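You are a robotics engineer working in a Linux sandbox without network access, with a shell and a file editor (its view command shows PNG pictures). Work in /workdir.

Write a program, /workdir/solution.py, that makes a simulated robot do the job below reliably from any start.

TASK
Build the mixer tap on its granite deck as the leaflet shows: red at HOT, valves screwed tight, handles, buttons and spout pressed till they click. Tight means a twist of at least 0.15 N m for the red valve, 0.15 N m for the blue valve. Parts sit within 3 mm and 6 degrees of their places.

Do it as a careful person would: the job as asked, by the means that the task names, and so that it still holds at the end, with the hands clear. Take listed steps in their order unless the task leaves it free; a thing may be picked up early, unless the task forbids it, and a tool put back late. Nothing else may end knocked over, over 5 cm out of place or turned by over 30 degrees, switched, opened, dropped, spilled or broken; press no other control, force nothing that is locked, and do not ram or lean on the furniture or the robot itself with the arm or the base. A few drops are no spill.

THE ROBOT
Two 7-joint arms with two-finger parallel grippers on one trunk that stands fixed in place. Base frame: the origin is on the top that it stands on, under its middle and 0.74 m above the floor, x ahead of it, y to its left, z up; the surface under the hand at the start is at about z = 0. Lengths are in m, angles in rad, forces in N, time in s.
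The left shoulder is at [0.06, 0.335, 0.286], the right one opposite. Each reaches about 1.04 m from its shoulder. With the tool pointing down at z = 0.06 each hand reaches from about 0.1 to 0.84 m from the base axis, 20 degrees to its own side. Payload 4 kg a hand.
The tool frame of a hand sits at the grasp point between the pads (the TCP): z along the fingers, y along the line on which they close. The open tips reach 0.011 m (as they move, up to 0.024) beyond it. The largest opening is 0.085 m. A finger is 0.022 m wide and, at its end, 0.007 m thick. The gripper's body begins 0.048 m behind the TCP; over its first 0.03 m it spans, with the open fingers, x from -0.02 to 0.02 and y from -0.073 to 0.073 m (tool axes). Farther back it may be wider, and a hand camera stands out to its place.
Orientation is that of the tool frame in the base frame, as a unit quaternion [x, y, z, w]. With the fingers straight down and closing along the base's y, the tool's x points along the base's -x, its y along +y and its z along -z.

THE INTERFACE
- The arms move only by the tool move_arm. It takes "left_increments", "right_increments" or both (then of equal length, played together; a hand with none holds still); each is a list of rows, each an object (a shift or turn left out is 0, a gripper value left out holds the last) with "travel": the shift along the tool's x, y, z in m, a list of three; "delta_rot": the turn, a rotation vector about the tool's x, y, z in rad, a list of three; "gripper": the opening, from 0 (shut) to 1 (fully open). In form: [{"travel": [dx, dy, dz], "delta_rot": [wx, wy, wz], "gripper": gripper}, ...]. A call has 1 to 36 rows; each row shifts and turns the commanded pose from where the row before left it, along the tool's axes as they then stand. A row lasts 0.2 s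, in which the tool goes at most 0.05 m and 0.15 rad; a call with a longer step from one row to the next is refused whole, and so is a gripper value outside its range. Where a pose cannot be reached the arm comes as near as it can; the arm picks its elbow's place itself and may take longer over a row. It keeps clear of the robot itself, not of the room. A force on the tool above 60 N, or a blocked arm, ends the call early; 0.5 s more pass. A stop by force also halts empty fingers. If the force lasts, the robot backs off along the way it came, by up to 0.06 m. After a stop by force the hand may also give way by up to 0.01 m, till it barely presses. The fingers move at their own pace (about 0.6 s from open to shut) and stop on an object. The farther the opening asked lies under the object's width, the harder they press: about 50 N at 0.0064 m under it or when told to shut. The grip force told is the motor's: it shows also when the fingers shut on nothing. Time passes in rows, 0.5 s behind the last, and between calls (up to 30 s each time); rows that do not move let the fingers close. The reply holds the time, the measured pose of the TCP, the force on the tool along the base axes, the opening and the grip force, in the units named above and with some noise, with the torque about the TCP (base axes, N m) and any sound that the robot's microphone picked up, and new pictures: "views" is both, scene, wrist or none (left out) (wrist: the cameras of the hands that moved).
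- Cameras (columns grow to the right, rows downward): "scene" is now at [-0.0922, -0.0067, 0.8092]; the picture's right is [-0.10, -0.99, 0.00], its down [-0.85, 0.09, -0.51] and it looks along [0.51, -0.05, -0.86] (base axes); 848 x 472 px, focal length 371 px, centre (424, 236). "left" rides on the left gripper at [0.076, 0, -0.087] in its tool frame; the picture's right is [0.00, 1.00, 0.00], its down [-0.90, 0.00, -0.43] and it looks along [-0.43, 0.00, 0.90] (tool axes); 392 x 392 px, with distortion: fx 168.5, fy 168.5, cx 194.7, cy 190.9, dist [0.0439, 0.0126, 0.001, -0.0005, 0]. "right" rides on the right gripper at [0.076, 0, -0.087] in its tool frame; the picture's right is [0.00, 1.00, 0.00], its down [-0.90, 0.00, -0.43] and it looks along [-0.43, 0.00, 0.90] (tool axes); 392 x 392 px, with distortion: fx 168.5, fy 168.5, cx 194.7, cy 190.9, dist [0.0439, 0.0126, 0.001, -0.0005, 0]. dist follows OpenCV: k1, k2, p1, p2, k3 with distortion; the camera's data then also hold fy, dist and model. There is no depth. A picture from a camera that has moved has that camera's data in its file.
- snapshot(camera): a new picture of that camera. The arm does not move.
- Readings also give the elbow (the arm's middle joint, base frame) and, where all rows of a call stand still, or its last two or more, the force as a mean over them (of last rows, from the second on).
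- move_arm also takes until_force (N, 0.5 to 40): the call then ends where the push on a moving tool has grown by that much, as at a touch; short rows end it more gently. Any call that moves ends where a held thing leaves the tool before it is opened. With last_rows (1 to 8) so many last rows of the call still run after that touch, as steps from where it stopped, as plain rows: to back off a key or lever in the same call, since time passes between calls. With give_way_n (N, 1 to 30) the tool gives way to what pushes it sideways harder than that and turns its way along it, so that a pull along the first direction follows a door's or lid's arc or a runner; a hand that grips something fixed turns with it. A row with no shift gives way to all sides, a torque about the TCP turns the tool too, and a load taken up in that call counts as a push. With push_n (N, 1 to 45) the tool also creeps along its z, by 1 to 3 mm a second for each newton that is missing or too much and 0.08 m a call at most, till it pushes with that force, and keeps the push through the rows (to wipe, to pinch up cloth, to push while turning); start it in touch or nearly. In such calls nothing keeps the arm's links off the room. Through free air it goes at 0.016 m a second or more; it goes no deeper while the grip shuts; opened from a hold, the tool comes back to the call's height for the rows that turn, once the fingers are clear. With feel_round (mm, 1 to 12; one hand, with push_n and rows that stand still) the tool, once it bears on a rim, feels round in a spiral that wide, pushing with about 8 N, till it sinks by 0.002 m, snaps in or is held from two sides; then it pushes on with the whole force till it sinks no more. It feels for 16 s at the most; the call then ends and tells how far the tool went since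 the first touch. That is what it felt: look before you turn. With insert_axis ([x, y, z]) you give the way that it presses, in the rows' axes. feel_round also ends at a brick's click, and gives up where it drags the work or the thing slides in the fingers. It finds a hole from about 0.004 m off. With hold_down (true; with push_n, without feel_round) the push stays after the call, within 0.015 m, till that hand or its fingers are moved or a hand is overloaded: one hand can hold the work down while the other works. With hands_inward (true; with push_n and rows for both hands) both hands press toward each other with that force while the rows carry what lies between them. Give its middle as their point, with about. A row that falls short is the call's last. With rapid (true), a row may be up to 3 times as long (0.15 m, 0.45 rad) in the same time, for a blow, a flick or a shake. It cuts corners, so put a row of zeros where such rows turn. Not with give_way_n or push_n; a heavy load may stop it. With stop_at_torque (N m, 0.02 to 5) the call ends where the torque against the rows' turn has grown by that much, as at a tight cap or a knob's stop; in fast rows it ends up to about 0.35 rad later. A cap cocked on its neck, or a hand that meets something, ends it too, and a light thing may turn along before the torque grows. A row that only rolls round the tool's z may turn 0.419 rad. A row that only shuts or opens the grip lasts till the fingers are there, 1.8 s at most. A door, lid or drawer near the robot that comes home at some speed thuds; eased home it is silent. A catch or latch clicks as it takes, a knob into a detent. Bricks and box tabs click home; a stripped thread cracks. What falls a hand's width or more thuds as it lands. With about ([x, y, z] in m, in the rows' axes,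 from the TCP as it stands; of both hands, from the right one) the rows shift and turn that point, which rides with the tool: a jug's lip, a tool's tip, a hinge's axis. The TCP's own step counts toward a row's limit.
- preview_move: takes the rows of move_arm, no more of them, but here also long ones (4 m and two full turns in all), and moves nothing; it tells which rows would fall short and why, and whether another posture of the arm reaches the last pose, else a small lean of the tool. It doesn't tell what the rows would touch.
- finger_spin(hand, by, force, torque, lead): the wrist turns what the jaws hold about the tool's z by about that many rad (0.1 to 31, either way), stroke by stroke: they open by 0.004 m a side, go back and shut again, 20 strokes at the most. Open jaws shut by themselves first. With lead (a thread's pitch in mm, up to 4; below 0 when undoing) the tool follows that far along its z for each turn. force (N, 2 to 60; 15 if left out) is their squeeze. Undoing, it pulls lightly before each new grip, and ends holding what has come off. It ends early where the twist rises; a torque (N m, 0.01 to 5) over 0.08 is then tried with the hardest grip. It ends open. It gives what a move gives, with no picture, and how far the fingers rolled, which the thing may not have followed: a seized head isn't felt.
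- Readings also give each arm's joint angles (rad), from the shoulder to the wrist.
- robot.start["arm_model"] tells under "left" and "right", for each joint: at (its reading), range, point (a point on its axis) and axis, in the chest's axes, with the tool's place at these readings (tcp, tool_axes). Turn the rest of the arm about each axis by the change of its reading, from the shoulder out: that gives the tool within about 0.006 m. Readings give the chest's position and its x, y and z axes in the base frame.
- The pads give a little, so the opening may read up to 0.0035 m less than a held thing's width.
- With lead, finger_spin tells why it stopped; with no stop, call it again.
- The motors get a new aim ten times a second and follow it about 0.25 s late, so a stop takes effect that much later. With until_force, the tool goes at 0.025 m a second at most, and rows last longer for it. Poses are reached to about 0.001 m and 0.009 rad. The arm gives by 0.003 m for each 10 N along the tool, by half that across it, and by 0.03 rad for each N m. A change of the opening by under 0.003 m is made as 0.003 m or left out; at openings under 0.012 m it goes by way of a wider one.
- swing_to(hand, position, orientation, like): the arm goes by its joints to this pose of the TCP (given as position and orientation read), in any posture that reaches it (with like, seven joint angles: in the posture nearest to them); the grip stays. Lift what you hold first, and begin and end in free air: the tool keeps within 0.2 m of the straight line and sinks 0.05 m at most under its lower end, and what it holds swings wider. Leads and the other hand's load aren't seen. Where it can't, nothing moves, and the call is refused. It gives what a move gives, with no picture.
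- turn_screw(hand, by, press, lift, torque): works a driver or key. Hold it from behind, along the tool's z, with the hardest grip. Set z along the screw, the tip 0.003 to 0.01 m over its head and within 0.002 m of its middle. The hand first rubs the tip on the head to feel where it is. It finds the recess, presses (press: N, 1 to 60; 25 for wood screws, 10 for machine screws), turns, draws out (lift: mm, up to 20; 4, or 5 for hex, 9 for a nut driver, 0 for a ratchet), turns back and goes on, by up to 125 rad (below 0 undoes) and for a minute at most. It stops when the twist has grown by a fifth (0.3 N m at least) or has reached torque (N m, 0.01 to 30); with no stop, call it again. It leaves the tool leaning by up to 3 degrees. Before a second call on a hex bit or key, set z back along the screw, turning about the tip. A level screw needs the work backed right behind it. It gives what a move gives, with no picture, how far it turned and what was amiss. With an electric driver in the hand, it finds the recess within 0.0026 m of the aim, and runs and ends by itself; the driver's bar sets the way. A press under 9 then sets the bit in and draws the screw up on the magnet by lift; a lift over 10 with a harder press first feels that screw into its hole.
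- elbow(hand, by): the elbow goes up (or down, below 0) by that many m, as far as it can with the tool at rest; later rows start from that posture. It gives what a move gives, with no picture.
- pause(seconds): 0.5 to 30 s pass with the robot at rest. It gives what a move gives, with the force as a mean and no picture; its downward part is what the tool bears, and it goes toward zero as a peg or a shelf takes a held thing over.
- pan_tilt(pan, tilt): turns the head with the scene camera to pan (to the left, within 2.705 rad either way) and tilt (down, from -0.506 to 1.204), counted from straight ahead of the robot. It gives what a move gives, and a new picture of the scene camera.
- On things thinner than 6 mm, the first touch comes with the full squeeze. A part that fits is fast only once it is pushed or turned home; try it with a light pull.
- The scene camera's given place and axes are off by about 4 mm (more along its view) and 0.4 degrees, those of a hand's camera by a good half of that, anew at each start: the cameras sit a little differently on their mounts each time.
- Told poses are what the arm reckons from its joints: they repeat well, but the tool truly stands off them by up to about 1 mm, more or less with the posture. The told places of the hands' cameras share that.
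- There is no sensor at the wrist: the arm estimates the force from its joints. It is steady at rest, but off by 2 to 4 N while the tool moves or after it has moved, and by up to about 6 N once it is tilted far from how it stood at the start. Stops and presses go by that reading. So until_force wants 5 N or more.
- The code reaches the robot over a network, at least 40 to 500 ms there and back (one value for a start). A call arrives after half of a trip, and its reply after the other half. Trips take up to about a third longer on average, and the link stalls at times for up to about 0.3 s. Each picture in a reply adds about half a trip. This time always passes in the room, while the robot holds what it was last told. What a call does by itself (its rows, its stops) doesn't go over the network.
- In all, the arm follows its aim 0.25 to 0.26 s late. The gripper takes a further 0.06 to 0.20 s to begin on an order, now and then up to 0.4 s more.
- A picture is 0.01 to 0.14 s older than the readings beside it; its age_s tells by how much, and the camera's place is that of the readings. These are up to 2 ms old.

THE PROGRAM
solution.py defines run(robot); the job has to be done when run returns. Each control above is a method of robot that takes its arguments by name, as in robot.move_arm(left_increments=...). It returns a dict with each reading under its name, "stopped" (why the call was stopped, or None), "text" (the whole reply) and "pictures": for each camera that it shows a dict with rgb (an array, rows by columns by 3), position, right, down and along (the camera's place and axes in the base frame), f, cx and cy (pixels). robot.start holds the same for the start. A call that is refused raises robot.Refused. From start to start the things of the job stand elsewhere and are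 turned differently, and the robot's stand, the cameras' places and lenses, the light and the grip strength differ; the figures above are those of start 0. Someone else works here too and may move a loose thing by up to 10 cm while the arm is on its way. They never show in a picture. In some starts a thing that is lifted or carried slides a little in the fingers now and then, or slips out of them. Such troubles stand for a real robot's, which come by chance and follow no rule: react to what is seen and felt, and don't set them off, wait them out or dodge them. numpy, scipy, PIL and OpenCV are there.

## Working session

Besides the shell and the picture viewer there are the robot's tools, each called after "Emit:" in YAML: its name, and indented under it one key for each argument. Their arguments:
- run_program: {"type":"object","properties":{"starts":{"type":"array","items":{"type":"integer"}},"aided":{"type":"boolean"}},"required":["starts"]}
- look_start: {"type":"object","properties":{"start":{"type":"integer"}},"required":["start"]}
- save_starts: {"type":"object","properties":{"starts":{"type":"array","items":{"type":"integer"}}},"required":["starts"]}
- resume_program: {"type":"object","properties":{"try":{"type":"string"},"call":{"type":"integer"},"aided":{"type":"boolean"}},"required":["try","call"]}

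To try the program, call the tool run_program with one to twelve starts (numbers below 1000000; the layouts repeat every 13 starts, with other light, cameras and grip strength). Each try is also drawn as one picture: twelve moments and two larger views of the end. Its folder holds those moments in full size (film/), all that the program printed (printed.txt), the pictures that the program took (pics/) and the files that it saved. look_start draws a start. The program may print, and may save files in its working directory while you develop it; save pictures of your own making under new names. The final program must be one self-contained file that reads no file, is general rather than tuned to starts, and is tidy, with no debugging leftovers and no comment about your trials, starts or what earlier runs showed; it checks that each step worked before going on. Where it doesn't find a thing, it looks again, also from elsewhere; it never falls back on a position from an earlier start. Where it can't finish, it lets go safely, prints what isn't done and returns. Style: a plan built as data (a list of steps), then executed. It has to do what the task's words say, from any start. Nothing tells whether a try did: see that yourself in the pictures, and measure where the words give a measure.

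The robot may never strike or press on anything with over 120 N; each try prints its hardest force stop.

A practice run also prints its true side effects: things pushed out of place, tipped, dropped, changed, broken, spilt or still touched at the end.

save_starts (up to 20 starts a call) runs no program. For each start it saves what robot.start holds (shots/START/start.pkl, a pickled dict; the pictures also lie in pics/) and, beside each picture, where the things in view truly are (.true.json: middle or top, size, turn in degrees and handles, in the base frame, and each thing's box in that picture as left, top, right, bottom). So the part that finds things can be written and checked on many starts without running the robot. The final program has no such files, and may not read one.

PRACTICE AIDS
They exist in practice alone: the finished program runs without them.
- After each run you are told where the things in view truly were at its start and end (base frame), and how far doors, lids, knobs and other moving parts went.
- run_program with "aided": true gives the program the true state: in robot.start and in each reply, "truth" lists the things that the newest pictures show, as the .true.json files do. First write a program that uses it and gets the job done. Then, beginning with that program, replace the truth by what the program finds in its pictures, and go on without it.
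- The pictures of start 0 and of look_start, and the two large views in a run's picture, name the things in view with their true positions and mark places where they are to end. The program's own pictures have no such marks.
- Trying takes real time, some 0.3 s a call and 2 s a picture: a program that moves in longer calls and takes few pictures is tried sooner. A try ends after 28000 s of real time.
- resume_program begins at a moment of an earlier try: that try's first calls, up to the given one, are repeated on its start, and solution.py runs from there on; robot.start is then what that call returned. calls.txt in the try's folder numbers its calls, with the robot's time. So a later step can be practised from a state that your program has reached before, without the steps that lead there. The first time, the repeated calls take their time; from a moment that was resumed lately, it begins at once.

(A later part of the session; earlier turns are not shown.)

```bash
cd /workdir; cat dev/c1b_scene.py dev/c2b_stray.py dev/c3_hand.py
```

```text
# ----------------------------------------------------------------------------------------------
# The deck and the mats in the head's picture
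# ----------------------------------------------------------------------------------------------

BENCH = pose((0.45, 0, 0))
BENCH_HALF = (0.5, 0.75)
BENCH_STEP = 0.003
MAT_HALF = (0.15, 0.10)


def from_above(view, z):
    points = grid(raised_to(BENCH, z), *BENCH_HALF, BENCH_STEP)
    colours, seen = view.sample(points)
    return points, np.maximum(colours, 0) + 5, seen


def box_mean(layer, yaw, middle, half):
    """For each place of a frame turned by `yaw`: the layer's mean over a box given in that frame."""
    size = norm(middle) + norm(half)
    local = grid(upright((0, 0, 0), -yaw), size, size, BENCH_STEP)[..., :2] - middle
    box = (abs(local) <= half).all(2).astype(np.float32)
    return cv2.filter2D(layer, -1, box / box.sum(), borderType=cv2.BORDER_CONSTANT)


def best_frame(points, yaws, scores):
    turn, row, column = np.unravel_index(np.argmax(scores), np.shape(scores))
    return upright(points[row, column], yaws[turn]), scores[turn][row, column]


def find_deck(view):
    """Speckled grey stone with a red and a blue label along one side; None if there is none."""
    points, colours, seen = from_above(view, DECK_TOP)
    grey = colours.mean(2)
    shade = colours / grey[..., None]
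    rough = blur(abs(np.log(grey) - blur(np.log(grey), 1.5)), 1.5)
    stone = seen * ramp(rough, 0.03, 0.07) * ramp(blur(shade[..., 0] - shade[..., 2], 1.5), 0.35, 0.2)
    red, blue = seen * ramp(shade @ RED, 0.25, 0.6), seen * ramp(shade @ BLUE, 0.2, 0.5)
    yaws = np.radians(np.arange(0, 360, 3))
    scores = [box_mean(stone, yaw, (0, 0), DECK_HALF)
              * np.sqrt(np.maximum(box_mean(red, yaw, (0.066, SOCKETS["hot"]), (0.009, 0.022))
                                   * box_mean(blue, yaw, (0.066, SOCKETS["cold"]), (0.009, 0.022)), 0))
              for yaw in yaws]
    deck, score = best_frame(points, yaws, scores)
    return deck if score > 0.12 else None


def find_mats(view, deck):
    """The dark brown mats on the COLD and the HOT side of the deck; None unless both are seen."""
    points, colours, seen = from_above(view, MAT_TOP)
    grey = colours.mean(2)
    warm = (colours[..., 0] - colours[..., 2]) / grey
    local = carry(inverse(deck), points)
    near = seen & (abs(local[..., 0]) < 0.2) & (abs(local[..., 1]) < 0.45)
    wood = np.percentile(grey[near], 75)
    brown = seen * ramp(grey / wood, 0.9, 0.7) * ramp(blur(warm, 1) / np.percentile(warm[near], 75), 0.15, 0.4)
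    yaws = yaw_of(deck) + np.radians(np.arange(-90, 90, 3))
    scores = np.array([box_mean(brown, yaw, (0, 0), MAT_HALF) - box_mean(brown, yaw, (0, 0), np.add(MAT_HALF, 0.03))
                       for yaw in yaws])
    sides = [(local[..., 1] * sign > 0.1) & (norm(local, axis=2) < 0.55) for sign in (1, -1)]
    found = [best_frame(points, yaws, scores * side) for side in sides]
    return [mat for mat, _ in found] if min(score for _, score in found) > 0.08 else None


# ----------------------------------------------------------------------------------------------
# Parts that have fallen or been moved: their edges are tried in each pose that they may rest in
# ----------------------------------------------------------------------------------------------

SIGHT_LEVEL = 0.018  # about how far the middle of a part lies over what it rests on


@dataclass
class Body:
    """A part as a solid that may rest in any of several poses."""
    edges: list
    rests: list
    waist: float  # how far over its foot it is best gripped from the side
    lying: float = np.pi / 2  # its tilt when it lies on its side
    clear: float = 0.27  # the least score at which its edges count as seen

    def lowest(self, frame):
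        """How low it reaches at `frame`."""
        eye = carry(inverse(frame), frame[:3, 3] - (0.01, 0.01, 1))
        return min(carry(frame, edge.seen_from(eye)[0])[:, 2].min() for edge in self.edges)


def rests(*tilts, spins=(0,)):
    """Turns that tilt a part by so many degrees toward all sides."""
    return [upright((0, 0, 0), yaw) @ pose(turn=(0, tilt, 0)) @ upright((0, 0, 0), spin)
            for tilt in np.radians(tilts) for spin in np.radians(spins)
            for yaw in np.linspace(0, 2 * np.pi, round(30 * np.sin(tilt)) or 1, endpoint=False)]


SPOKES = heading(np.arange(4) * np.pi / 2)
VALVE_BODY = Body([Turned((0, 0), (8.5, 0), (8.5, 8), (13.3, 8), (13.3, 22.5), (10.7, 22.5), (10.7, 28), (3.5, 28),
                          (3.5, 56), (0, 56))], rests(0, 25, 65, 80, 95, 110), 0.018)
BUTTON_BODY = Body([Turned((0, 0), (5.3, 0), (5.3, 5), (10.4, 5), (10.4, 14.5), (0, 15.5))], rests(0, 45, 90, 135, 180), 0.01, clear=0.35)
BODIES = {
    RED_VALVE: VALVE_BODY, BLUE_VALVE: VALVE_BODY, RED_BUTTON: BUTTON_BODY, BLUE_BUTTON: BUTTON_BODY,
    ROSETTE: Body([Turned((15, 0), (26, 0), (26, 6), (23.5, 9.5), (15, 9.5))], rests(0, 16, 164, 180), 0.004),
    SHROUD: Body([Turned((15.8, 0), (20.5, 0), (20.5, 24.5), (15, 29.5), (4.3, 29.5))], rests(0, 18, 90, 162, 180), 0.014),
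    SLEEVE: Body([Turned((4, 0), (7.5, 0), (7.5, 15.5), (4, 15.5))], rests(0, 45, 90), 0.008, clear=0.42),
    HANDLE: Body([Turned((0, 20), (8.8, 0), (13.3, 0), (13.3, 32.5), (6, 32.5), (0, 26)),
                  Balls(SPOKES * 0.024 + 0.0265 * UP, 0.0042),
                  *(Tube(np.outer(np.linspace(0.015, 0.021, 5), spoke) + 0.0265 * UP, 0.0028) for spoke in SPOKES)],
                 rests(0, 15, 168, 180, spins=range(0, 90, 15)) + rests(67, 80, spins=[45]), 0.017, 1.3, 0.17),
    COLLAR: Body([Turned((13.2, 0), (23.5, 0), (23.5, 4), (20.2, 8), (20.2, 29.5), (13.2, 29.5))],
                 rests(0, 18, 90, 160, 180), 0.021),
    BUSH: Body([Turned((13.4, 0), (18.5, 0), (18.5, 10), (13.4, 10))], rests(0, 20), 0.005),
    SPOUT: Body([SPOUT.marks, SPIGOT], rests(80, 95, spins=(90, -90)), 0.075),
}


def sketch(view, frame, edges, middle, step):
    """A filter that finds the edges of a part at `frame` on a level grid round `middle`, and their number."""
    eye = carry(inverse(frame), view.eye)
    points, across, _ = map(np.vstack, zip(*(edge.seen_from(eye) for edge in edges)))
    here, ahead = (on_level(view.eye, carry(frame, each) - view.eye, middle[2]) - middle
                   for each in (points, points + np.cross(across, eye - points) / 100))
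    cells = np.round(here[:, :2] / step).astype(int)
    size = abs(cells).max(0)
    kernel = np.zeros(2 * size + 1, complex)
    np.add.at(kernel, tuple((size - cells).T), -(unit(ahead - here) @ (1, -1j, 0)) ** 2)
    return kernel, len(cells)


def resting_guesses(views, spot, kind, rises, step=0.001):
    """For each pose that a part may rest in, its best places near a spot: on the level of the spot or risen over it."""
    body, middle = BODIES[kind], spot + SIGHT_LEVEL * UP
    points = grid(pose(middle), *[0.05 + kind.height / 2] * 2, step)
    fields = [edge_field(view, points, None)[0] for view in views]
    slants = [(middle - view.eye)[:2] / (middle - view.eye)[2] / step for view in views]
    for turn in body.rests:
        frame = shifted(turn, spot - (*carry(turn, kind.middle)[:2], body.lowest(turn)))
        kernels, counts = zip(*(sketch(view, frame, body.edges, middle, step) for view in views))
        fits = [blur(fftconvolve(field, kernel, "same").real, 1) for field, kernel in zip(fields, kernels)]
        scores = np.array([sum(np.roll(fit, np.round(rise * slant).astype(int), (0, 1)) for fit, slant in zip(fits, slants))
                           for rise in rises]) / sum(counts)
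        places = np.dstack([points[..., :2] - middle[:2], np.take(rises, scores.argmax(0))])
        for place, score in peaks(places, scores.max(0), 3, 0.035):
            nearness = 1 / (1 + (norm(place[:2]) / (0.05 + kind.height)) ** 2)
            yield Part(kind, shifted(frame, place), score * nearness * np.mean(counts) ** 0.3)


def find_resting(views, spot, kind, rises, known):
    """The likeliest pose of a part that rests near a spot, away from the known parts."""
    body = BODIES[kind]
    for _ in range(2):
        guesses = sorted((guess for guess in resting_guesses(views, spot, kind, rises)
                          if all(norm(guess.middle - part.middle) > 0.016 for part in known)), key=lambda part: -part.score)
        if not guesses:
            return None
        spot = np.append(guesses[0].middle[:2], spot[2])
    level = [guess for guess in guesses[14:] if abs(guess.frame[2, 2]) > 0.999]
    rated = []
    for guess in guesses[:14] + level[:4]:
        tips = 0.12 * (abs(guess.frame[2, 2]) < 0.999)
        spread = (0.002, 0.002, 0.003, tips, tips, 0.1 if kind.marks else 0)
        frame = fit_edges(views, guess.frame, body.edges, spread, (0.003, 0.002, 0.0012)).frame
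        counts = [sum(len(edge.seen_from(carry(inverse(frame), view.eye))[0]) for view in views) for edge in body.edges]
        score = np.average([edge_scores(views, frame[None], edge, 0.0008)[0] for edge in body.edges], weights=counts)
        rated.append((score * np.sqrt(sum(counts)) * (1 - tips / 3), Part(kind, frame, score)))
    return max(rated, key=lambda pair: pair[0])[1]


def hidden(eye, points, columns):
    """Whether one of the columns stands in the line of sight to each point, or right behind it."""
    blocked = False
    for z in np.arange(points[..., 2].min() - 0.01, min(eye[2] - 0.03, 0.2), 0.015):
        passed = on_level(eye, points.reshape(-1, 3) - eye, z)[:, None, :2]
        tall = columns[columns[:, 2] > z - 0.008]
        blocked |= (norm(passed - tall[:, :2], axis=2) < tall[:, 3] + 0.003).any(1)
    return blocked.reshape(points.shape[:-1])


def odd_spots(views, area, half, columns, size, step=0.003):
    """Places on the bench where something of about a size stands out from the browns of the bench and the mats."""
    def warmth(colours):
        return np.log(np.maximum(colours[..., 0], 0) + 12) - np.log(np.maximum(colours[..., 2], 0) + 12)

    points = grid(raised_to(area, SIGHT_LEVEL), *half, step)
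    total = count = 0
    for view in views:
        colours, seen = view.sample(points)
        warm = warmth(colours) - np.percentile(warmth(blur(view.rgb, 2)[20:210:4, ::4]), 70)
        floor = cv2.dilate(cv2.erode(np.uint8((warm < -0.1) | ~seen), np.ones((23, 23))), np.ones((27, 27)))
        seen &= (floor == 0) & ~hidden(view.eye, points, columns)
        total, count = total + seen * (ramp(warm, -0.09, -0.19) + ramp(warm, 0.2, 0.4)), count + seen
    odd = total / np.maximum(count, 1)
    around = blur(odd, 0.025 / step) / (blur(np.float32(count > 0), 0.025 / step) + 0.01)
    return [(point * (1, 1, 0), score) for point, score in peaks(points, blur(odd, size / 3 / step) - around, 4, 0.045) if score > 0.22]


def bare_spots(views, mat, step=0.002):
    """Places on a mat that are clear of all things, each with the radius that is clear."""
    points = grid(mat, *MAT_HALF, step)
    total = count = 0
    for view in views:
        colours, seen = view.sample(points)
        shades = np.log(blur(np.maximum(colours, 0), 1) + 12)
        total, count = total + seen * abs(shades - np.median(shades[seen], 0)).max(2), count + seen
    room = distance_transform_edt(np.pad(total < 0.28 * count, 1))[1:-1, 1:-1] * step
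    return list(peaks(points, room, 8, 0.04))


# ----------------------------------------------------------------------------------------------
# A hand
# ----------------------------------------------------------------------------------------------

FULL_WIDTH = 0.085
TOOL_LENGTH = 0.31  # from the wrist to the TCP
CAMERA_BEHIND = 0.076
ARM_STIFFNESS = 2000  # N / m
REACH = (0.255, 0.705)  # from the shoulder to the wrist, with the elbow clear of its stops
ROLL_RANGE = 2.5  # how far the hand may roll either way from looking at its own shoulder
LEANS = sorted(np.arange(-0.8, 0.81, 0.02), key=abs)
PARK_POSTURE = [-0.5, 0.25, 0.0, 1.35, 0.0, 1.55, 1.57]
STILL = {"travel": [0, 0, 0]}
FINGERTIPS = [0, 1, 7, 8]  # among the discs of the hand's outline


def tip_depth(width):
    """How far the fingertips reach beyond the TCP at an opening."""
    return np.sqrt(0.05715 ** 2 - (width / 2 - 0.0049) ** 2) - 0.0317


def leaning(tips, yaw, lean, width):
    """The tool with its fingertips at a point, leant about its y; above 0, the camera comes to lie on top."""
    return tool_down(tips, yaw) @ pose(turn=(0, lean, 0)) @ pose((0, 0, -tip_depth(width)))


def hand_outline(width):
    """Discs that cover the hand from below, in its tool frame: x, y, z, radius."""
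    tip, side = tip_depth(width), width / 2
    finger = [(x, side + 0.0035, tip, 0.004) for x in (-0.007, 0.007)]
    finger += [(x, side + 0.006, tip - 0.015, 0.006) for x in (-0.005, 0.005)]
    finger += [(0, side + 0.013, tip - 0.032, 0.013), (0, 0.035 + side / 2, -0.02, 0.015),
               (0, 0.047 + side / 4, -0.04, 0.016)]
    body = [(0, 0, -0.048, 0.025), (0, 0, -0.078, 0.046), (0.085, 0, -0.08, 0.02), (0.04, 0, -0.13, 0.06),
            (0, 0, -0.19, 0.05), (0, 0, -0.25, 0.06), (0, 0, -0.31, 0.06)]
    return np.vstack([finger, np.multiply(finger, (1, -1, 1, 1)), body])


def gaps(tool, outline, columns):
    """How far each disc of an outline lies beside, and how far over, each upright column."""
    discs = carry_columns(tool, outline)[:, None]
    beside = norm(discs[..., :2] - columns[:, :2], axis=2) - discs[..., 3] - columns[:, 3]
    return beside, discs[..., 2] - discs[..., 3] * np.sin(tilt_of(tool)) - columns[:, 2]


def clearance(tool, outline, columns):
    return np.maximum(*gaps(tool, outline, columns)).min()


def lifted_clear(tool, outline, columns, margin=0.012):
    beside, over = gaps(tool, outline, columns)
    return shifted(tool, np.max(margin - over, where=beside < margin, initial=0) * UP)


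def between(start, goal, share):
    change = inverse(start) @ goal
    return start @ pose(change[:3, 3] * share, turn_of(change) * share)


def rows_along(way, step, turn=0.14):
    rows = []
    for start, goal in zip(way, way[1:]):
        change = inverse(start) @ goal
        shift, spin = change[:3, 3], turn_of(change)
        count = int(np.ceil(max(norm(shift) / step, norm(spin) / turn) - 1e-4))
        rows += [{"travel": (shift @ pose(turn=spin * i / count)[:3, :3] / count).tolist(),
                  "delta_rot": (spin / count).tolist()} for i in range(count)]
    return rows


class Hand:
    """An arm: its last readings, the pose that it was last sent to (`aim`) and its camera."""

    def __init__(self, robot, side):
        self.robot, self.side = robot, side
        self.sign = 1 if side == "left" else -1
        self.shoulder = np.add(robot.start["chest position"], robot.start["arm_model"][side]["point"][1])
        self.heard = ""
        self.read(robot.start)
        self.aim = self.tool
        self.mount = inverse(self.tool) @ camera_frame(robot.start["pictures"][side])
        self.calibrated = False

    def read(self, reply):
        turn = Rotation.from_quat(reply[f"{self.side}_orientation"]).as_rotvec()
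        self.tool = pose(reply[f"{self.side}_position"], turn)
        self.width = reply[f"{self.side}_grip_width"]
        self.heard += str(reply.get("heard", ""))
        self.reply = reply

    def control(self, name, **arguments):
        """Run one of the robot's own controls, after which the aim is wherever the tool stands."""
        self.read(getattr(self.robot, name)(hand=self.side, **arguments))
        self.aim = self.tool
        return self.reply

    def play(self, rows, views="none", **options):
        """Run rows. Tells whether they ran to their end."""
        while rows:
            batch, rows = rows[:36], rows[36:]
            self.read(self.robot.move_arm(**{f"{self.side}_increments": batch},
                                          views="none" if rows else views, **options))
            if self.reply["stopped"]:
                break
        off = inverse(self.aim) @ self.tool
        self.aim = between(self.aim, self.tool, 0.3 if norm(turn_of(off)) < 0.03 else 1)
        if self.reply["stopped"] or norm(off[:3, 3]) > 0.003:
            self.aim[:3, 3] = self.tool[:3, 3]
        return not self.reply["stopped"]

    def move(self, *goals, width=None, step=0.045, still=0, **options):
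        rows = rows_along([self.aim, *goals], step)
        rows += [STILL] * (still if rows else max(still, 1))
        if width is not None:
            rows[0] = {**rows[0], "gripper": float(np.clip(width / FULL_WIDTH, 0, 1))}
        self.aim = (self.aim, *goals)[-1]
        return self.play(rows, **options)

    def grip(self, width, **options):
        return self.play([{"gripper": float(np.clip(width / FULL_WIDTH, 0, 1))}], **options)

    def steer(self, goal, **options):
        """Go a short way to `goal`, making up for how far the tool stands off its aim."""
        return self.move(shifted(goal, self.aim[:3, 3] - self.tool[:3, 3]), **options)

    def rise(self, by, **options):
        return self.move(shifted(self.aim, by * UP), step=0.015, **options)

    def push(self, force, rows=15, **options):
        """Press straight down with a force."""
        return self.play([STILL] * rows, push_n=force, insert_axis=(-self.tool[2, :3]).tolist(), **options)

    def bear(self, force):
        """Go slowly down on what the hand touches until it pushes back with a force."""
        return self.move(shifted(self.aim, -(force / ARM_STIFFNESS + 0.004) * UP), step=0.002, until_force=force)

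    def view(self):
        if self.side not in self.reply["pictures"]:
            self.move(views="wrist")
        return View(self.reply["pictures"][self.side], self.tool @ self.mount, self.tool)

    def look(self, *goals, **options):
        self.move(*goals, still=1, views="wrist", **options)
        return self.view()

    def bearing(self, point):
        x, y, _ = self.shoulder - point
        return np.arctan2(y, x)

    def roll(self, tool):
        """How far the hand is rolled from looking at its own shoulder."""
        return wrap(yaw_of(tool) - self.bearing(carry(tool, (0, 0, -TOOL_LENGTH))))

    def present_roll(self):
        by_joint = -self.sign * self.reply[f"{self.side}_joint angles"][6]
        return by_joint + wrap(self.roll(self.aim) - by_joint)

    def reaches(self, tool):
        return REACH[0] <= norm(carry(tool, (0, 0, -TOOL_LENGTH)) - self.shoulder) <= REACH[1]

    def manages(self, tool):
        return self.reaches(tool) and abs(self.roll(tool)) < ROLL_RANGE

    def strain(self, tool, outline, columns, lift):
        """How awkward it is to come down by `lift` to a pose; infinite where the arm can't."""
        if not (self.manages(tool) and self.manages(shifted(tool, lift * UP))):
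            return np.inf
        room = clearance(tool, outline, columns)
        return 0.1 * self.roll(tool) ** 2 + 80 * max(0.008 - room, 0) + 400 * max(-room, 0)

    def in_reach(self, tool):
        """The pose, leant to or from the shoulder as far as the arm needs to reach it."""
        axis = unit(np.cross(UP, self.shoulder - tool[:3, 3]))
        leant = (pose(tool[:3, 3], lean * axis) @ shifted(tool, -tool[:3, 3]) for lean in LEANS)
        return next(filter(self.reaches, leant), tool)

    def route(self, goal, outline, columns, start=None):
        """Up, across just clear of the columns and down to `goal`, rolling the way that the wrist allows."""
        rolls = self.present_roll() if start is None else self.roll(start), self.roll(goal)
        start = self.aim if start is None else start
        way = [start, goal]
        if abs(rolls[1] - rolls[0]) > 1 or norm((goal - start)[:3, 3]) > 0.1:
            middle = (start[:3, 3] + goal[:3, 3]) / 2
            way.insert(1, tool_down(middle, self.bearing(middle) + np.mean(rolls)))
        for height in np.arange(0.05, 0.45, 0.01):
            across = [self.in_reach(raised_to(point, max(point[2, 3], height))) for point in way]
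            passed = (between(a, b, share) for a, b in zip(across, across[1:]) for share in np.linspace(0, 1, 12))
            if all(clearance(tool, outline, columns) > 0.011 for tool in passed):
                break
        return across + [goal]

    def can_follow(self, way):
        rows = rows_along([self.aim, *way], 2.0, 3.0) or [STILL]
        try:
            return "fall short" not in self.robot.preview_move(**{f"{self.side}_increments": rows})["text"]
        except self.robot.Refused:
            return False

    def park(self):
        rest = tool_down((0.42, 0.54 * self.sign, 0.40), self.sign * (np.pi / 2 + 0.5))
        self.move(self.in_reach(raised_to(self.aim, max(self.aim[2, 3], 0.38))))
        self.control("swing_to", position=rest[:3, 3].tolist(),
                     orientation=Rotation.from_matrix(rest[:3, :3]).as_quat().tolist(), like=PARK_POSTURE)
        self.aim = rest
```

```bash
cd /workdir; sed -n 1,340p dev/c4_job.py
```

```text
# ----------------------------------------------------------------------------------------------
# The plan, in the leaflet's order. Heights are those of a part's foot over the granite.
# ----------------------------------------------------------------------------------------------

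@dataclass(eq=False)
class Step:
    kind: Kind
    socket: str
    entry: float  # where it meets what it goes on or into
    caught: float  # under which it can only be on its way there
    seat: float  # where it ends
    finish: str = "lay"
    proud: float = 0.0  # how far over its seat it stands before it is screwed or pressed home

    def __str__(self):
        return f"{self.kind.name} ({self.socket})"

    def frame(self, deck, height, turn=0.0):
        return deck @ upright((0, SOCKETS[self.socket], height), turn)


PLAN = [
    Step(PLATE, "middle", 0.05, 0.022, 0.0),
    Step(RED_VALVE, "hot", 0.027, 0.0245, 0.015, "screw", 0.007),
    Step(BLUE_VALVE, "cold", 0.027, 0.0245, 0.015, "screw", 0.007),
    Step(ROSETTE, "hot", 0.071, 0.022, 0.01),
    Step(ROSETTE, "cold", 0.071, 0.022, 0.01),
    Step(SHROUD, "hot", 0.071, 0.034, 0.02),
    Step(SHROUD, "cold", 0.071, 0.034, 0.02),
    Step(SLEEVE, "hot", 0.071, 0.063, 0.05),
    Step(SLEEVE, "cold", 0.071, 0.063, 0.05),
    Step(HANDLE, "hot", 0.071, 0.058, 0.05, "click", 0.0015),
    Step(HANDLE, "cold", 0.071, 0.058, 0.05, "click", 0.0015),
    Step(RED_BUTTON, "hot", 0.084, 0.081, 0.077, "click", 0.0015),
    Step(BLUE_BUTTON, "cold", 0.084, 0.081, 0.077, "click", 0.0015),
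    Step(COLLAR, "middle", 0.05, 0.018, 0.01),
    Step(BUSH, "middle", 0.05, 0.045, 0.04),
    Step(SPOUT, "middle", 0.05, 0.042, 0.031, "click", 0.002),
]

THREAD_PITCH = 0.00175
TIGHT = 0.5  # N m
STROKE = 4 * np.pi / 3
HOVER = 0.01
GRIP_LEANS = (0, 0.08, -0.08, 0.16, -0.16, 0.25, -0.25, 0.35, -0.35)
REGRIP_LEANS = np.linspace(-0.75, 1.1, 16)
TRIES = 10
RISES = (0, 0.009, 0.019, 0.029, 0.039)  # a fallen part may rest on a mat or on other parts
SURVEY_HALF = (0.19, 0.14)
SURVEY_SPOTS = ((0.09, -0.03), (-0.02, 0.04), (-0.07, -0.04))
DECK_COLUMNS = ([(x, y, 0, 0.026) for x in np.linspace(-0.06, 0.06, 4) for y in np.linspace(-0.12, 0.12, 7)]
                + [(0, y, 0.027 if y else 0.05, 0.0145) for y in SOCKETS.values()])
LEAFLET_COLUMNS = [(-0.21, y, 0.27, 0.03) for y in np.linspace(-0.21, 0.21, 12)]


class Setback(Exception):
    """Something went otherwise than planned; the step may be tried again."""


@dataclass
class Load:
    """A part in the fingers."""
    part: Part
    held: np.ndarray  # its frame in the tool frame
    width: float


def grip_width(part, tool):
    """How wide a part is between the fingers."""
    return part.kind.height if abs(tool[:3, 1] @ part.frame[:3, 2]) > 0.7 else part.kind.width


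class Job:
    def __init__(self, robot):
        self.robot = robot
        self.hands = [Hand(robot, side) for side in ("left", "right")]
        self.hand = self.load = self.deck = self.speckle = self.mats = self.facing = None
        self.loose, self.done = [], []
        self.last_seen = {}  # for each kind, where a part of it was before it went missing
        self.felt = []  # columns at which the fingers have met something unseen

    # ---- The room

    def head_view(self, pan=0.0):
        self.use(None)
        picture = self.robot.pan_tilt(pan=pan, tilt=0.95)["pictures"]["scene"]
        return View(picture, camera_frame(picture))

    def overview(self):
        for pan in (0.0, -0.3, 0.3):
            view = self.head_view(pan)
            deck = find_deck(view)
            mats = None if deck is None else find_mats(view, deck)
            if mats:
                return deck, mats
        raise Setback("the deck and the mats are not in sight")

    def known(self):
        return self.loose + [Part(step.kind, step.frame(self.deck, step.seat)) for step in self.done]

    def columns(self, but=None):
        """All that a hand has to keep clear of."""
        cold, hot = (mat[:3, 3] for mat in self.mats)
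        row = upright((cold + hot) / 2, np.arctan2(*(cold - hot)[:2] * (-1, 1)))
        return np.vstack([carry_columns(self.deck, DECK_COLUMNS), carry_columns(row, LEAFLET_COLUMNS)]
                         + [part.columns for part in self.known() if part is not but])

    def around(self, step):
        """The columns that stand up round a socket."""
        columns = self.columns()
        apart = norm(columns[:, :2] - step.frame(self.deck, 0)[:2, 3], axis=1)
        return columns[(apart > 0.01) & (columns[:, 2] > self.deck[2, 3] + 0.012)]

    def outline(self, width=FULL_WIDTH, kind=None, held=None):
        if self.load:
            width, kind, held = self.hand.width, self.load.part.kind, self.load.held
        load = [] if kind is None else [carry_columns(held, kind.feet), carry_columns(held, kind.bulk)]
        return np.vstack([hand_outline(width), *load])

    # ---- Moving about

    def use(self, hand):
        """Work with one hand, the other parked. A hand's camera is calibrated when it is first needed."""
        if self.hand not in (None, hand):
            self.hand.park()
        self.hand = hand
        if hand and not hand.calibrated:
            self.learn_deck()

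    def hand_for(self, *frames):
        def strain(hand):
            spans = [norm(frame[:2, 3] - hand.shoulder[:2]) for frame in frames]
            return max(max(spans) - 0.62, 0.3 - min(spans), 0) + 0.05 * (hand is not self.hand)
        return min(self.hands, key=strain)

    def look_from(self, *choices, width=None):
        """A view from the first of these poses that the arm can get to, raised where it has to be."""
        outline, columns = self.outline(), self.columns()
        for tool in choices:
            tool = lifted_clear(self.hand.in_reach(lifted_clear(tool, outline, columns)), outline, columns)
            way = self.hand.route(tool, outline, columns)
            if abs(self.hand.roll(tool)) < ROLL_RANGE and self.hand.can_follow(way):
                return self.hand.look(*way, width=width)
        raise Setback("the arm can't get to where it has to look from")

    def look_down(self, spot, yaw, z=0.2):
        """A view with the camera over a spot, headed as nearly along `yaw` as the arm allows."""
        yaws = yaw + np.array([0, np.pi, 0.6, -0.6, 1.2, -1.2, 1.8, -1.8])
        return self.look_from(*(tool_down((*(spot + CAMERA_BEHIND * heading(turned))[:2], z), turned) for turned in yaws),
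                              width=None if self.load else FULL_WIDTH)

    # ---- The deck

    def learn_deck(self):
        hand = self.hand
        views = []
        for y, z, yaw, tilt in ((0.04, 0.2, 0, (0, 0)), (0.09, 0.08, 0, (0, 0)), (-0.09, 0.08, 0, (0, 0)),
                                (0, 0.08, -0.5, (0, 0)), (0, 0.08, 0.5, (0, 0)), (0, 0.08, 1.5, (0, 0)),
                                (0, 0.095, 0.5, (0.3, 0)), (0, 0.095, 0, (-0.3, 0)), (0, 0.095, 0, (0, 0.3)),
                                (0, 0.095, 0, (0, -0.3))):
            tools = [self.deck @ tool_down((0, y * hand.sign, z), hand.sign * (side + yaw)) @ pose(turn=(*tilt, 0))
                     for side in (np.pi / 2, -np.pi / 2)]
            views.append(self.look_from(*tools, width=FULL_WIDTH))
        found = calibrate(views, hand.mount, self.deck)
        if found is None:
            raise Setback("the views of the granite don't agree")
        hand.mount, deck = found
        if self.speckle is None:
            fit, speckle = map_deck([view.with_mount(hand.mount) for view in views], deck)
            note("deck", show(fit.frame), round(fit.support, 2))
            if fit.support < 0.35:
                raise Setback("the deck's sockets are not seen")
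            self.deck, self.speckle = fit.frame, speckle
        hand.calibrated = True

    def sight_deck(self, view):
        """Set the deck where a view shows it. Tells how far that is from where it was thought to be."""
        for within in (0.006, 0.03):
            seen = register(view, self.deck, self.speckle, within)
            if seen is not None:
                note("deck", show(inverse(self.deck) @ seen))
                before, self.deck = self.deck, raised_to(seen, self.deck[2, 3])
                return norm(carry(before, (0, 0.1, 0)) - carry(self.deck, (0, 0.1, 0)))
        return None

    def seek_deck(self):
        hand = self.hand
        for _ in range(2):
            if self.sight_deck(self.look_down(self.deck[:3, 3], yaw_of(hand.aim), 0.24)) is not None:
                return
            self.deck = raised_to(self.overview()[0], self.deck[2, 3])
            self.use(hand)
        raise Setback("the deck is not found")

    # ---- Finding the parts

    def missing(self):
        kinds = [step.kind for step in PLAN if step not in self.done]
        for part in self.loose:
            kinds.remove(part.kind)
        return kinds

    def lose(self, part, frame):
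        self.loose = [other for other in self.loose if other is not part]
        self.last_seen[part.kind] = Part(part.kind, frame).middle

    def survey(self, area):
        self.use(self.hand_for(area, self.deck))
        outward = np.copysign(1, carry(inverse(self.deck), area[:3, 3])[1])
        return [self.look_down(carry(area, (x, y * outward, 0)), yaw_of(area) + outward * np.pi / 2)
                for x, y in SURVEY_SPOTS]

    def prepare(self):
        for hand in self.hands:
            hand.park()
        self.deck, self.mats = self.overview()
        guesses = [part for mat in self.mats for part in guess_parts(self.survey(mat), mat, SURVEY_HALF, self.missing())]
        self.loose += choose_parts(guesses, self.missing(), self.loose)
        note("found", [(p.kind.name, mm(p.frame[:2, 3]).round().tolist(), round(float(p.score), 2)) for p in self.loose], "missing", [k.name for k in self.missing()])

    def study(self, kind, spot):
        """A part near a spot on the bench or the deck, from close views all round; None if there is none."""
        self.use(self.hand_for(pose(spot), self.deck))
        outline, columns, views = self.outline(), self.columns(), []
        height = np.clip(kind.height, 0.03, 0.06) + 0.04
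        for yaws in self.hand.bearing(spot) + np.add.outer((-2.0, -0.7, 0.7, 2.0), (0, 0.4, -0.4)):
            tools = [lifted_clear(tool_down(spot - 0.02 * heading(yaw) + height * UP, yaw), outline, columns) for yaw in yaws]
            tools.sort(key=lambda tool: hidden(carry(tool, self.hand.mount[:3, 3]), spot + [0.03 * UP], columns)[0])
            with suppress(Setback):
                views.append(self.look_from(*tools, width=FULL_WIDTH).whole())
        part = find_resting(views, spot, kind, RISES, self.known()) if len(views) > 1 else None
        note("study", mm(spot), len(views), part and (round(part.score, 2), round(np.degrees(tilt_of(part.frame))), mm(part.middle), truth_note(self, kind, part.frame)))
        if part is None or part.score < BODIES[kind].clear:
            return None
        in_socket = any(norm((part.middle - carry(self.deck, (0, y, 0)))[:2]) < 0.012 for y in SOCKETS.values())
        return None if in_socket else part

    def likely_spots(self, kind, area):
        """Where in an area a part may be, and the part itself if it is seen standing there."""
        views, top = self.survey(area), area[2, 3]
        levels = (top, top + PLATE.height) if top > MAT_TOP else (None, MAT_TOP, 0.0)
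        standing = choose_parts(guess_parts(views, area, SURVEY_HALF, [kind], levels), [kind], self.known())
        if top > MAT_TOP and kind in BODIES:
            tiles = carry(area, [(x, y, 0) for x in (-0.045, 0.045) for y in SOCKETS.values()])
            parts = filter(None, (find_resting(views, tile, kind, RISES[:2], self.known()) for tile in tiles))
            spots = [(part.middle, part.score) for part in parts if part.score > 0.7 * BODIES[kind].clear]
        else:
            spots = odd_spots(views, area, SURVEY_HALF, self.columns(), min(kind.width, 0.03))
        note("spots", mm(area[:3, 3]), [(mm(p.middle), round(p.score, 2)) for p in standing], [(mm(p), round(float(s), 2)) for p, s in spots])
        spots = [part.middle for part in standing] + [spot for spot, _ in sorted(spots, key=lambda pair: -pair[1])[:3]]
        return [np.append(spot[:2], top * (top > MAT_TOP)) for spot in spots], standing

    def search(self, kind):
        """A part that is not where it was, looked for from where it was last seen outward."""
        last = self.last_seen.get(kind)
        flanks = [raised_to(self.deck @ pose((0, y, 0)), 0) for y in (-0.2, 0.2)]
        areas = flanks + self.mats + [self.deck] + [mat @ pose((0, y, 0)) for mat in self.mats for y in (-0.15, 0.15)]
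        if last is not None:
            last = np.append(last[:2], self.deck[2, 3] * (abs(carry(inverse(self.deck), last)[:2]) < DECK_HALF).all())
            if kind in BODIES and kind is not SPOUT and (part := self.study(kind, last)):
                return part
            areas.sort(key=lambda area: norm(area[:2, 3] - last[:2]))
            areas.insert(0, upright(last, yaw_of(self.deck)))
        for area in areas:
            with suppress(Setback):
                spots, standing = self.likely_spots(kind, area)
                if standing and kind in (PLATE, SPOUT):
                    return standing[0]
                for spot in spots * (kind in BODIES):
                    if part := self.study(kind, spot):
                        return part
        raise Setback(f"the {kind.name} is not found")

    def recover(self, kind):
        """Find a missing part and, if it has fallen over, set it up again."""
        for _ in range(4):
            part = self.search(kind)
            self.loose.append(part)
            if kind is SPOUT:
                return
            if tilt_of(part.frame) < LEVEL_WITHIN:
                levels = np.array([0, MAT_TOP, kind.stored, self.deck[2, 3]])
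                level = levels[abs(levels - part.frame[2, 3]).argmin()]
                part.frame = upright(part.frame[:3, 3], yaw_of(part.frame))
                if abs(level - part.frame[2, 3]) < 0.003:
                    part.frame[2, 3] = level
                return
            try:
                self.turn_up(part)
            except Setback:
                self.lose(part, part.frame)
                raise
        raise Setback(f"the {kind.name} does not stay upright")

    def inspect(self, part, grasp):
        """Set a part's frame from close views, ending with the open fingers over it. Tells whether it is there."""
        kind, hand = part.kind, self.hand
        opening = kind.width + 0.016
        if kind is SPOUT:
            middle = carry(part.frame, (ARCH_RADIUS, 0, 0))
            views = [self.look_down(middle + side * part.frame[:3, 1], yaw_of(part.frame) - np.sign(side) * np.pi / 2, 0.19).whole()
                     for side in (-0.07, 0.07)]
            spread, reaches = SPOUT_SPREAD, (0.004, 0.002, 0.0012, 0.0008)
        else:
            views = [self.look_from(*(raised_to(part.frame @ grasp @ pose((x, y, 0)), 0.1 + part.frame[2, 3])
                                      for x, y in ((-0.06, 0.03), (-0.06, -0.03), (0, 0.05), (0, -0.05))))]
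            spread, reaches = (0.005, 0.005, 0.0003, 0, 0, 0.05 if kind.marks else 0), (0.003, 0.002, 0.0012, 0.0008)
        fit = fit_edges(views, part.frame, kind.edges, spread, reaches)
        note("A", show(inverse(part.frame) @ fit.frame), round(fit.support, 2))
        if fit.support < 0.27:
            return False
        part.frame = fit.frame
        hover = shifted(part.frame @ grasp, (kind.height - kind.tips + HOVER) * UP)
        way = hand.route(hover, self.outline(opening), self.columns(but=part))
        views.append(hand.look(*way, width=opening).whole())
        last = fit_edges(views[-1:], part.frame, kind.edges, np.minimum(spread, 0.002))
        fit = fit_edges(views, part.frame, kind.edges, np.minimum(spread, (0.002,) * 3 + (0.02,) * 3))
        note("B", show(inverse(part.frame) @ last.frame), round(last.support, 2), "AB", show(inverse(part.frame) @ fit.frame), round(fit.support, 2))
        part.frame = fit.frame
        return last.support > 0.2

    # ---- Choosing how to carry a part

    def transfers(self, part, step):
        """Ways to take a part to its place: their cost, the hand, the tool's pose on the part, the part's new frame."""
        kind = part.kind
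        others, round_socket = np.vstack([self.columns(but=part), *self.felt]), self.around(step)
        outline = hand_outline(kind.width + 0.016)
        for hand, yaw, lean in itertools.product(self.hands, kind.grip_yaws, GRIP_LEANS):
            grasp = leaning((0, 0, kind.tips + 0.011 * abs(lean)), yaw, lean, kind.width)
            taking = hand.strain(part.frame @ grasp, outline, others, kind.height - kind.tips + HOVER)
            if taking == np.inf:
                continue
            turns = np.linspace(0, 2 * np.pi, kind.symmetry or 12, endpoint=False)
            placing, turn = min((hand.strain(step.frame(self.deck, step.seat, turn) @ grasp, outline, round_socket,
                                             step.entry - step.seat + HOVER) + 0.4 * np.cos(turn + yaw) ** 2, turn)
                                for turn in turns)
            yield taking + placing + 4 * abs(lean), hand, grasp, step.frame(self.deck, step.seat, turn)
```

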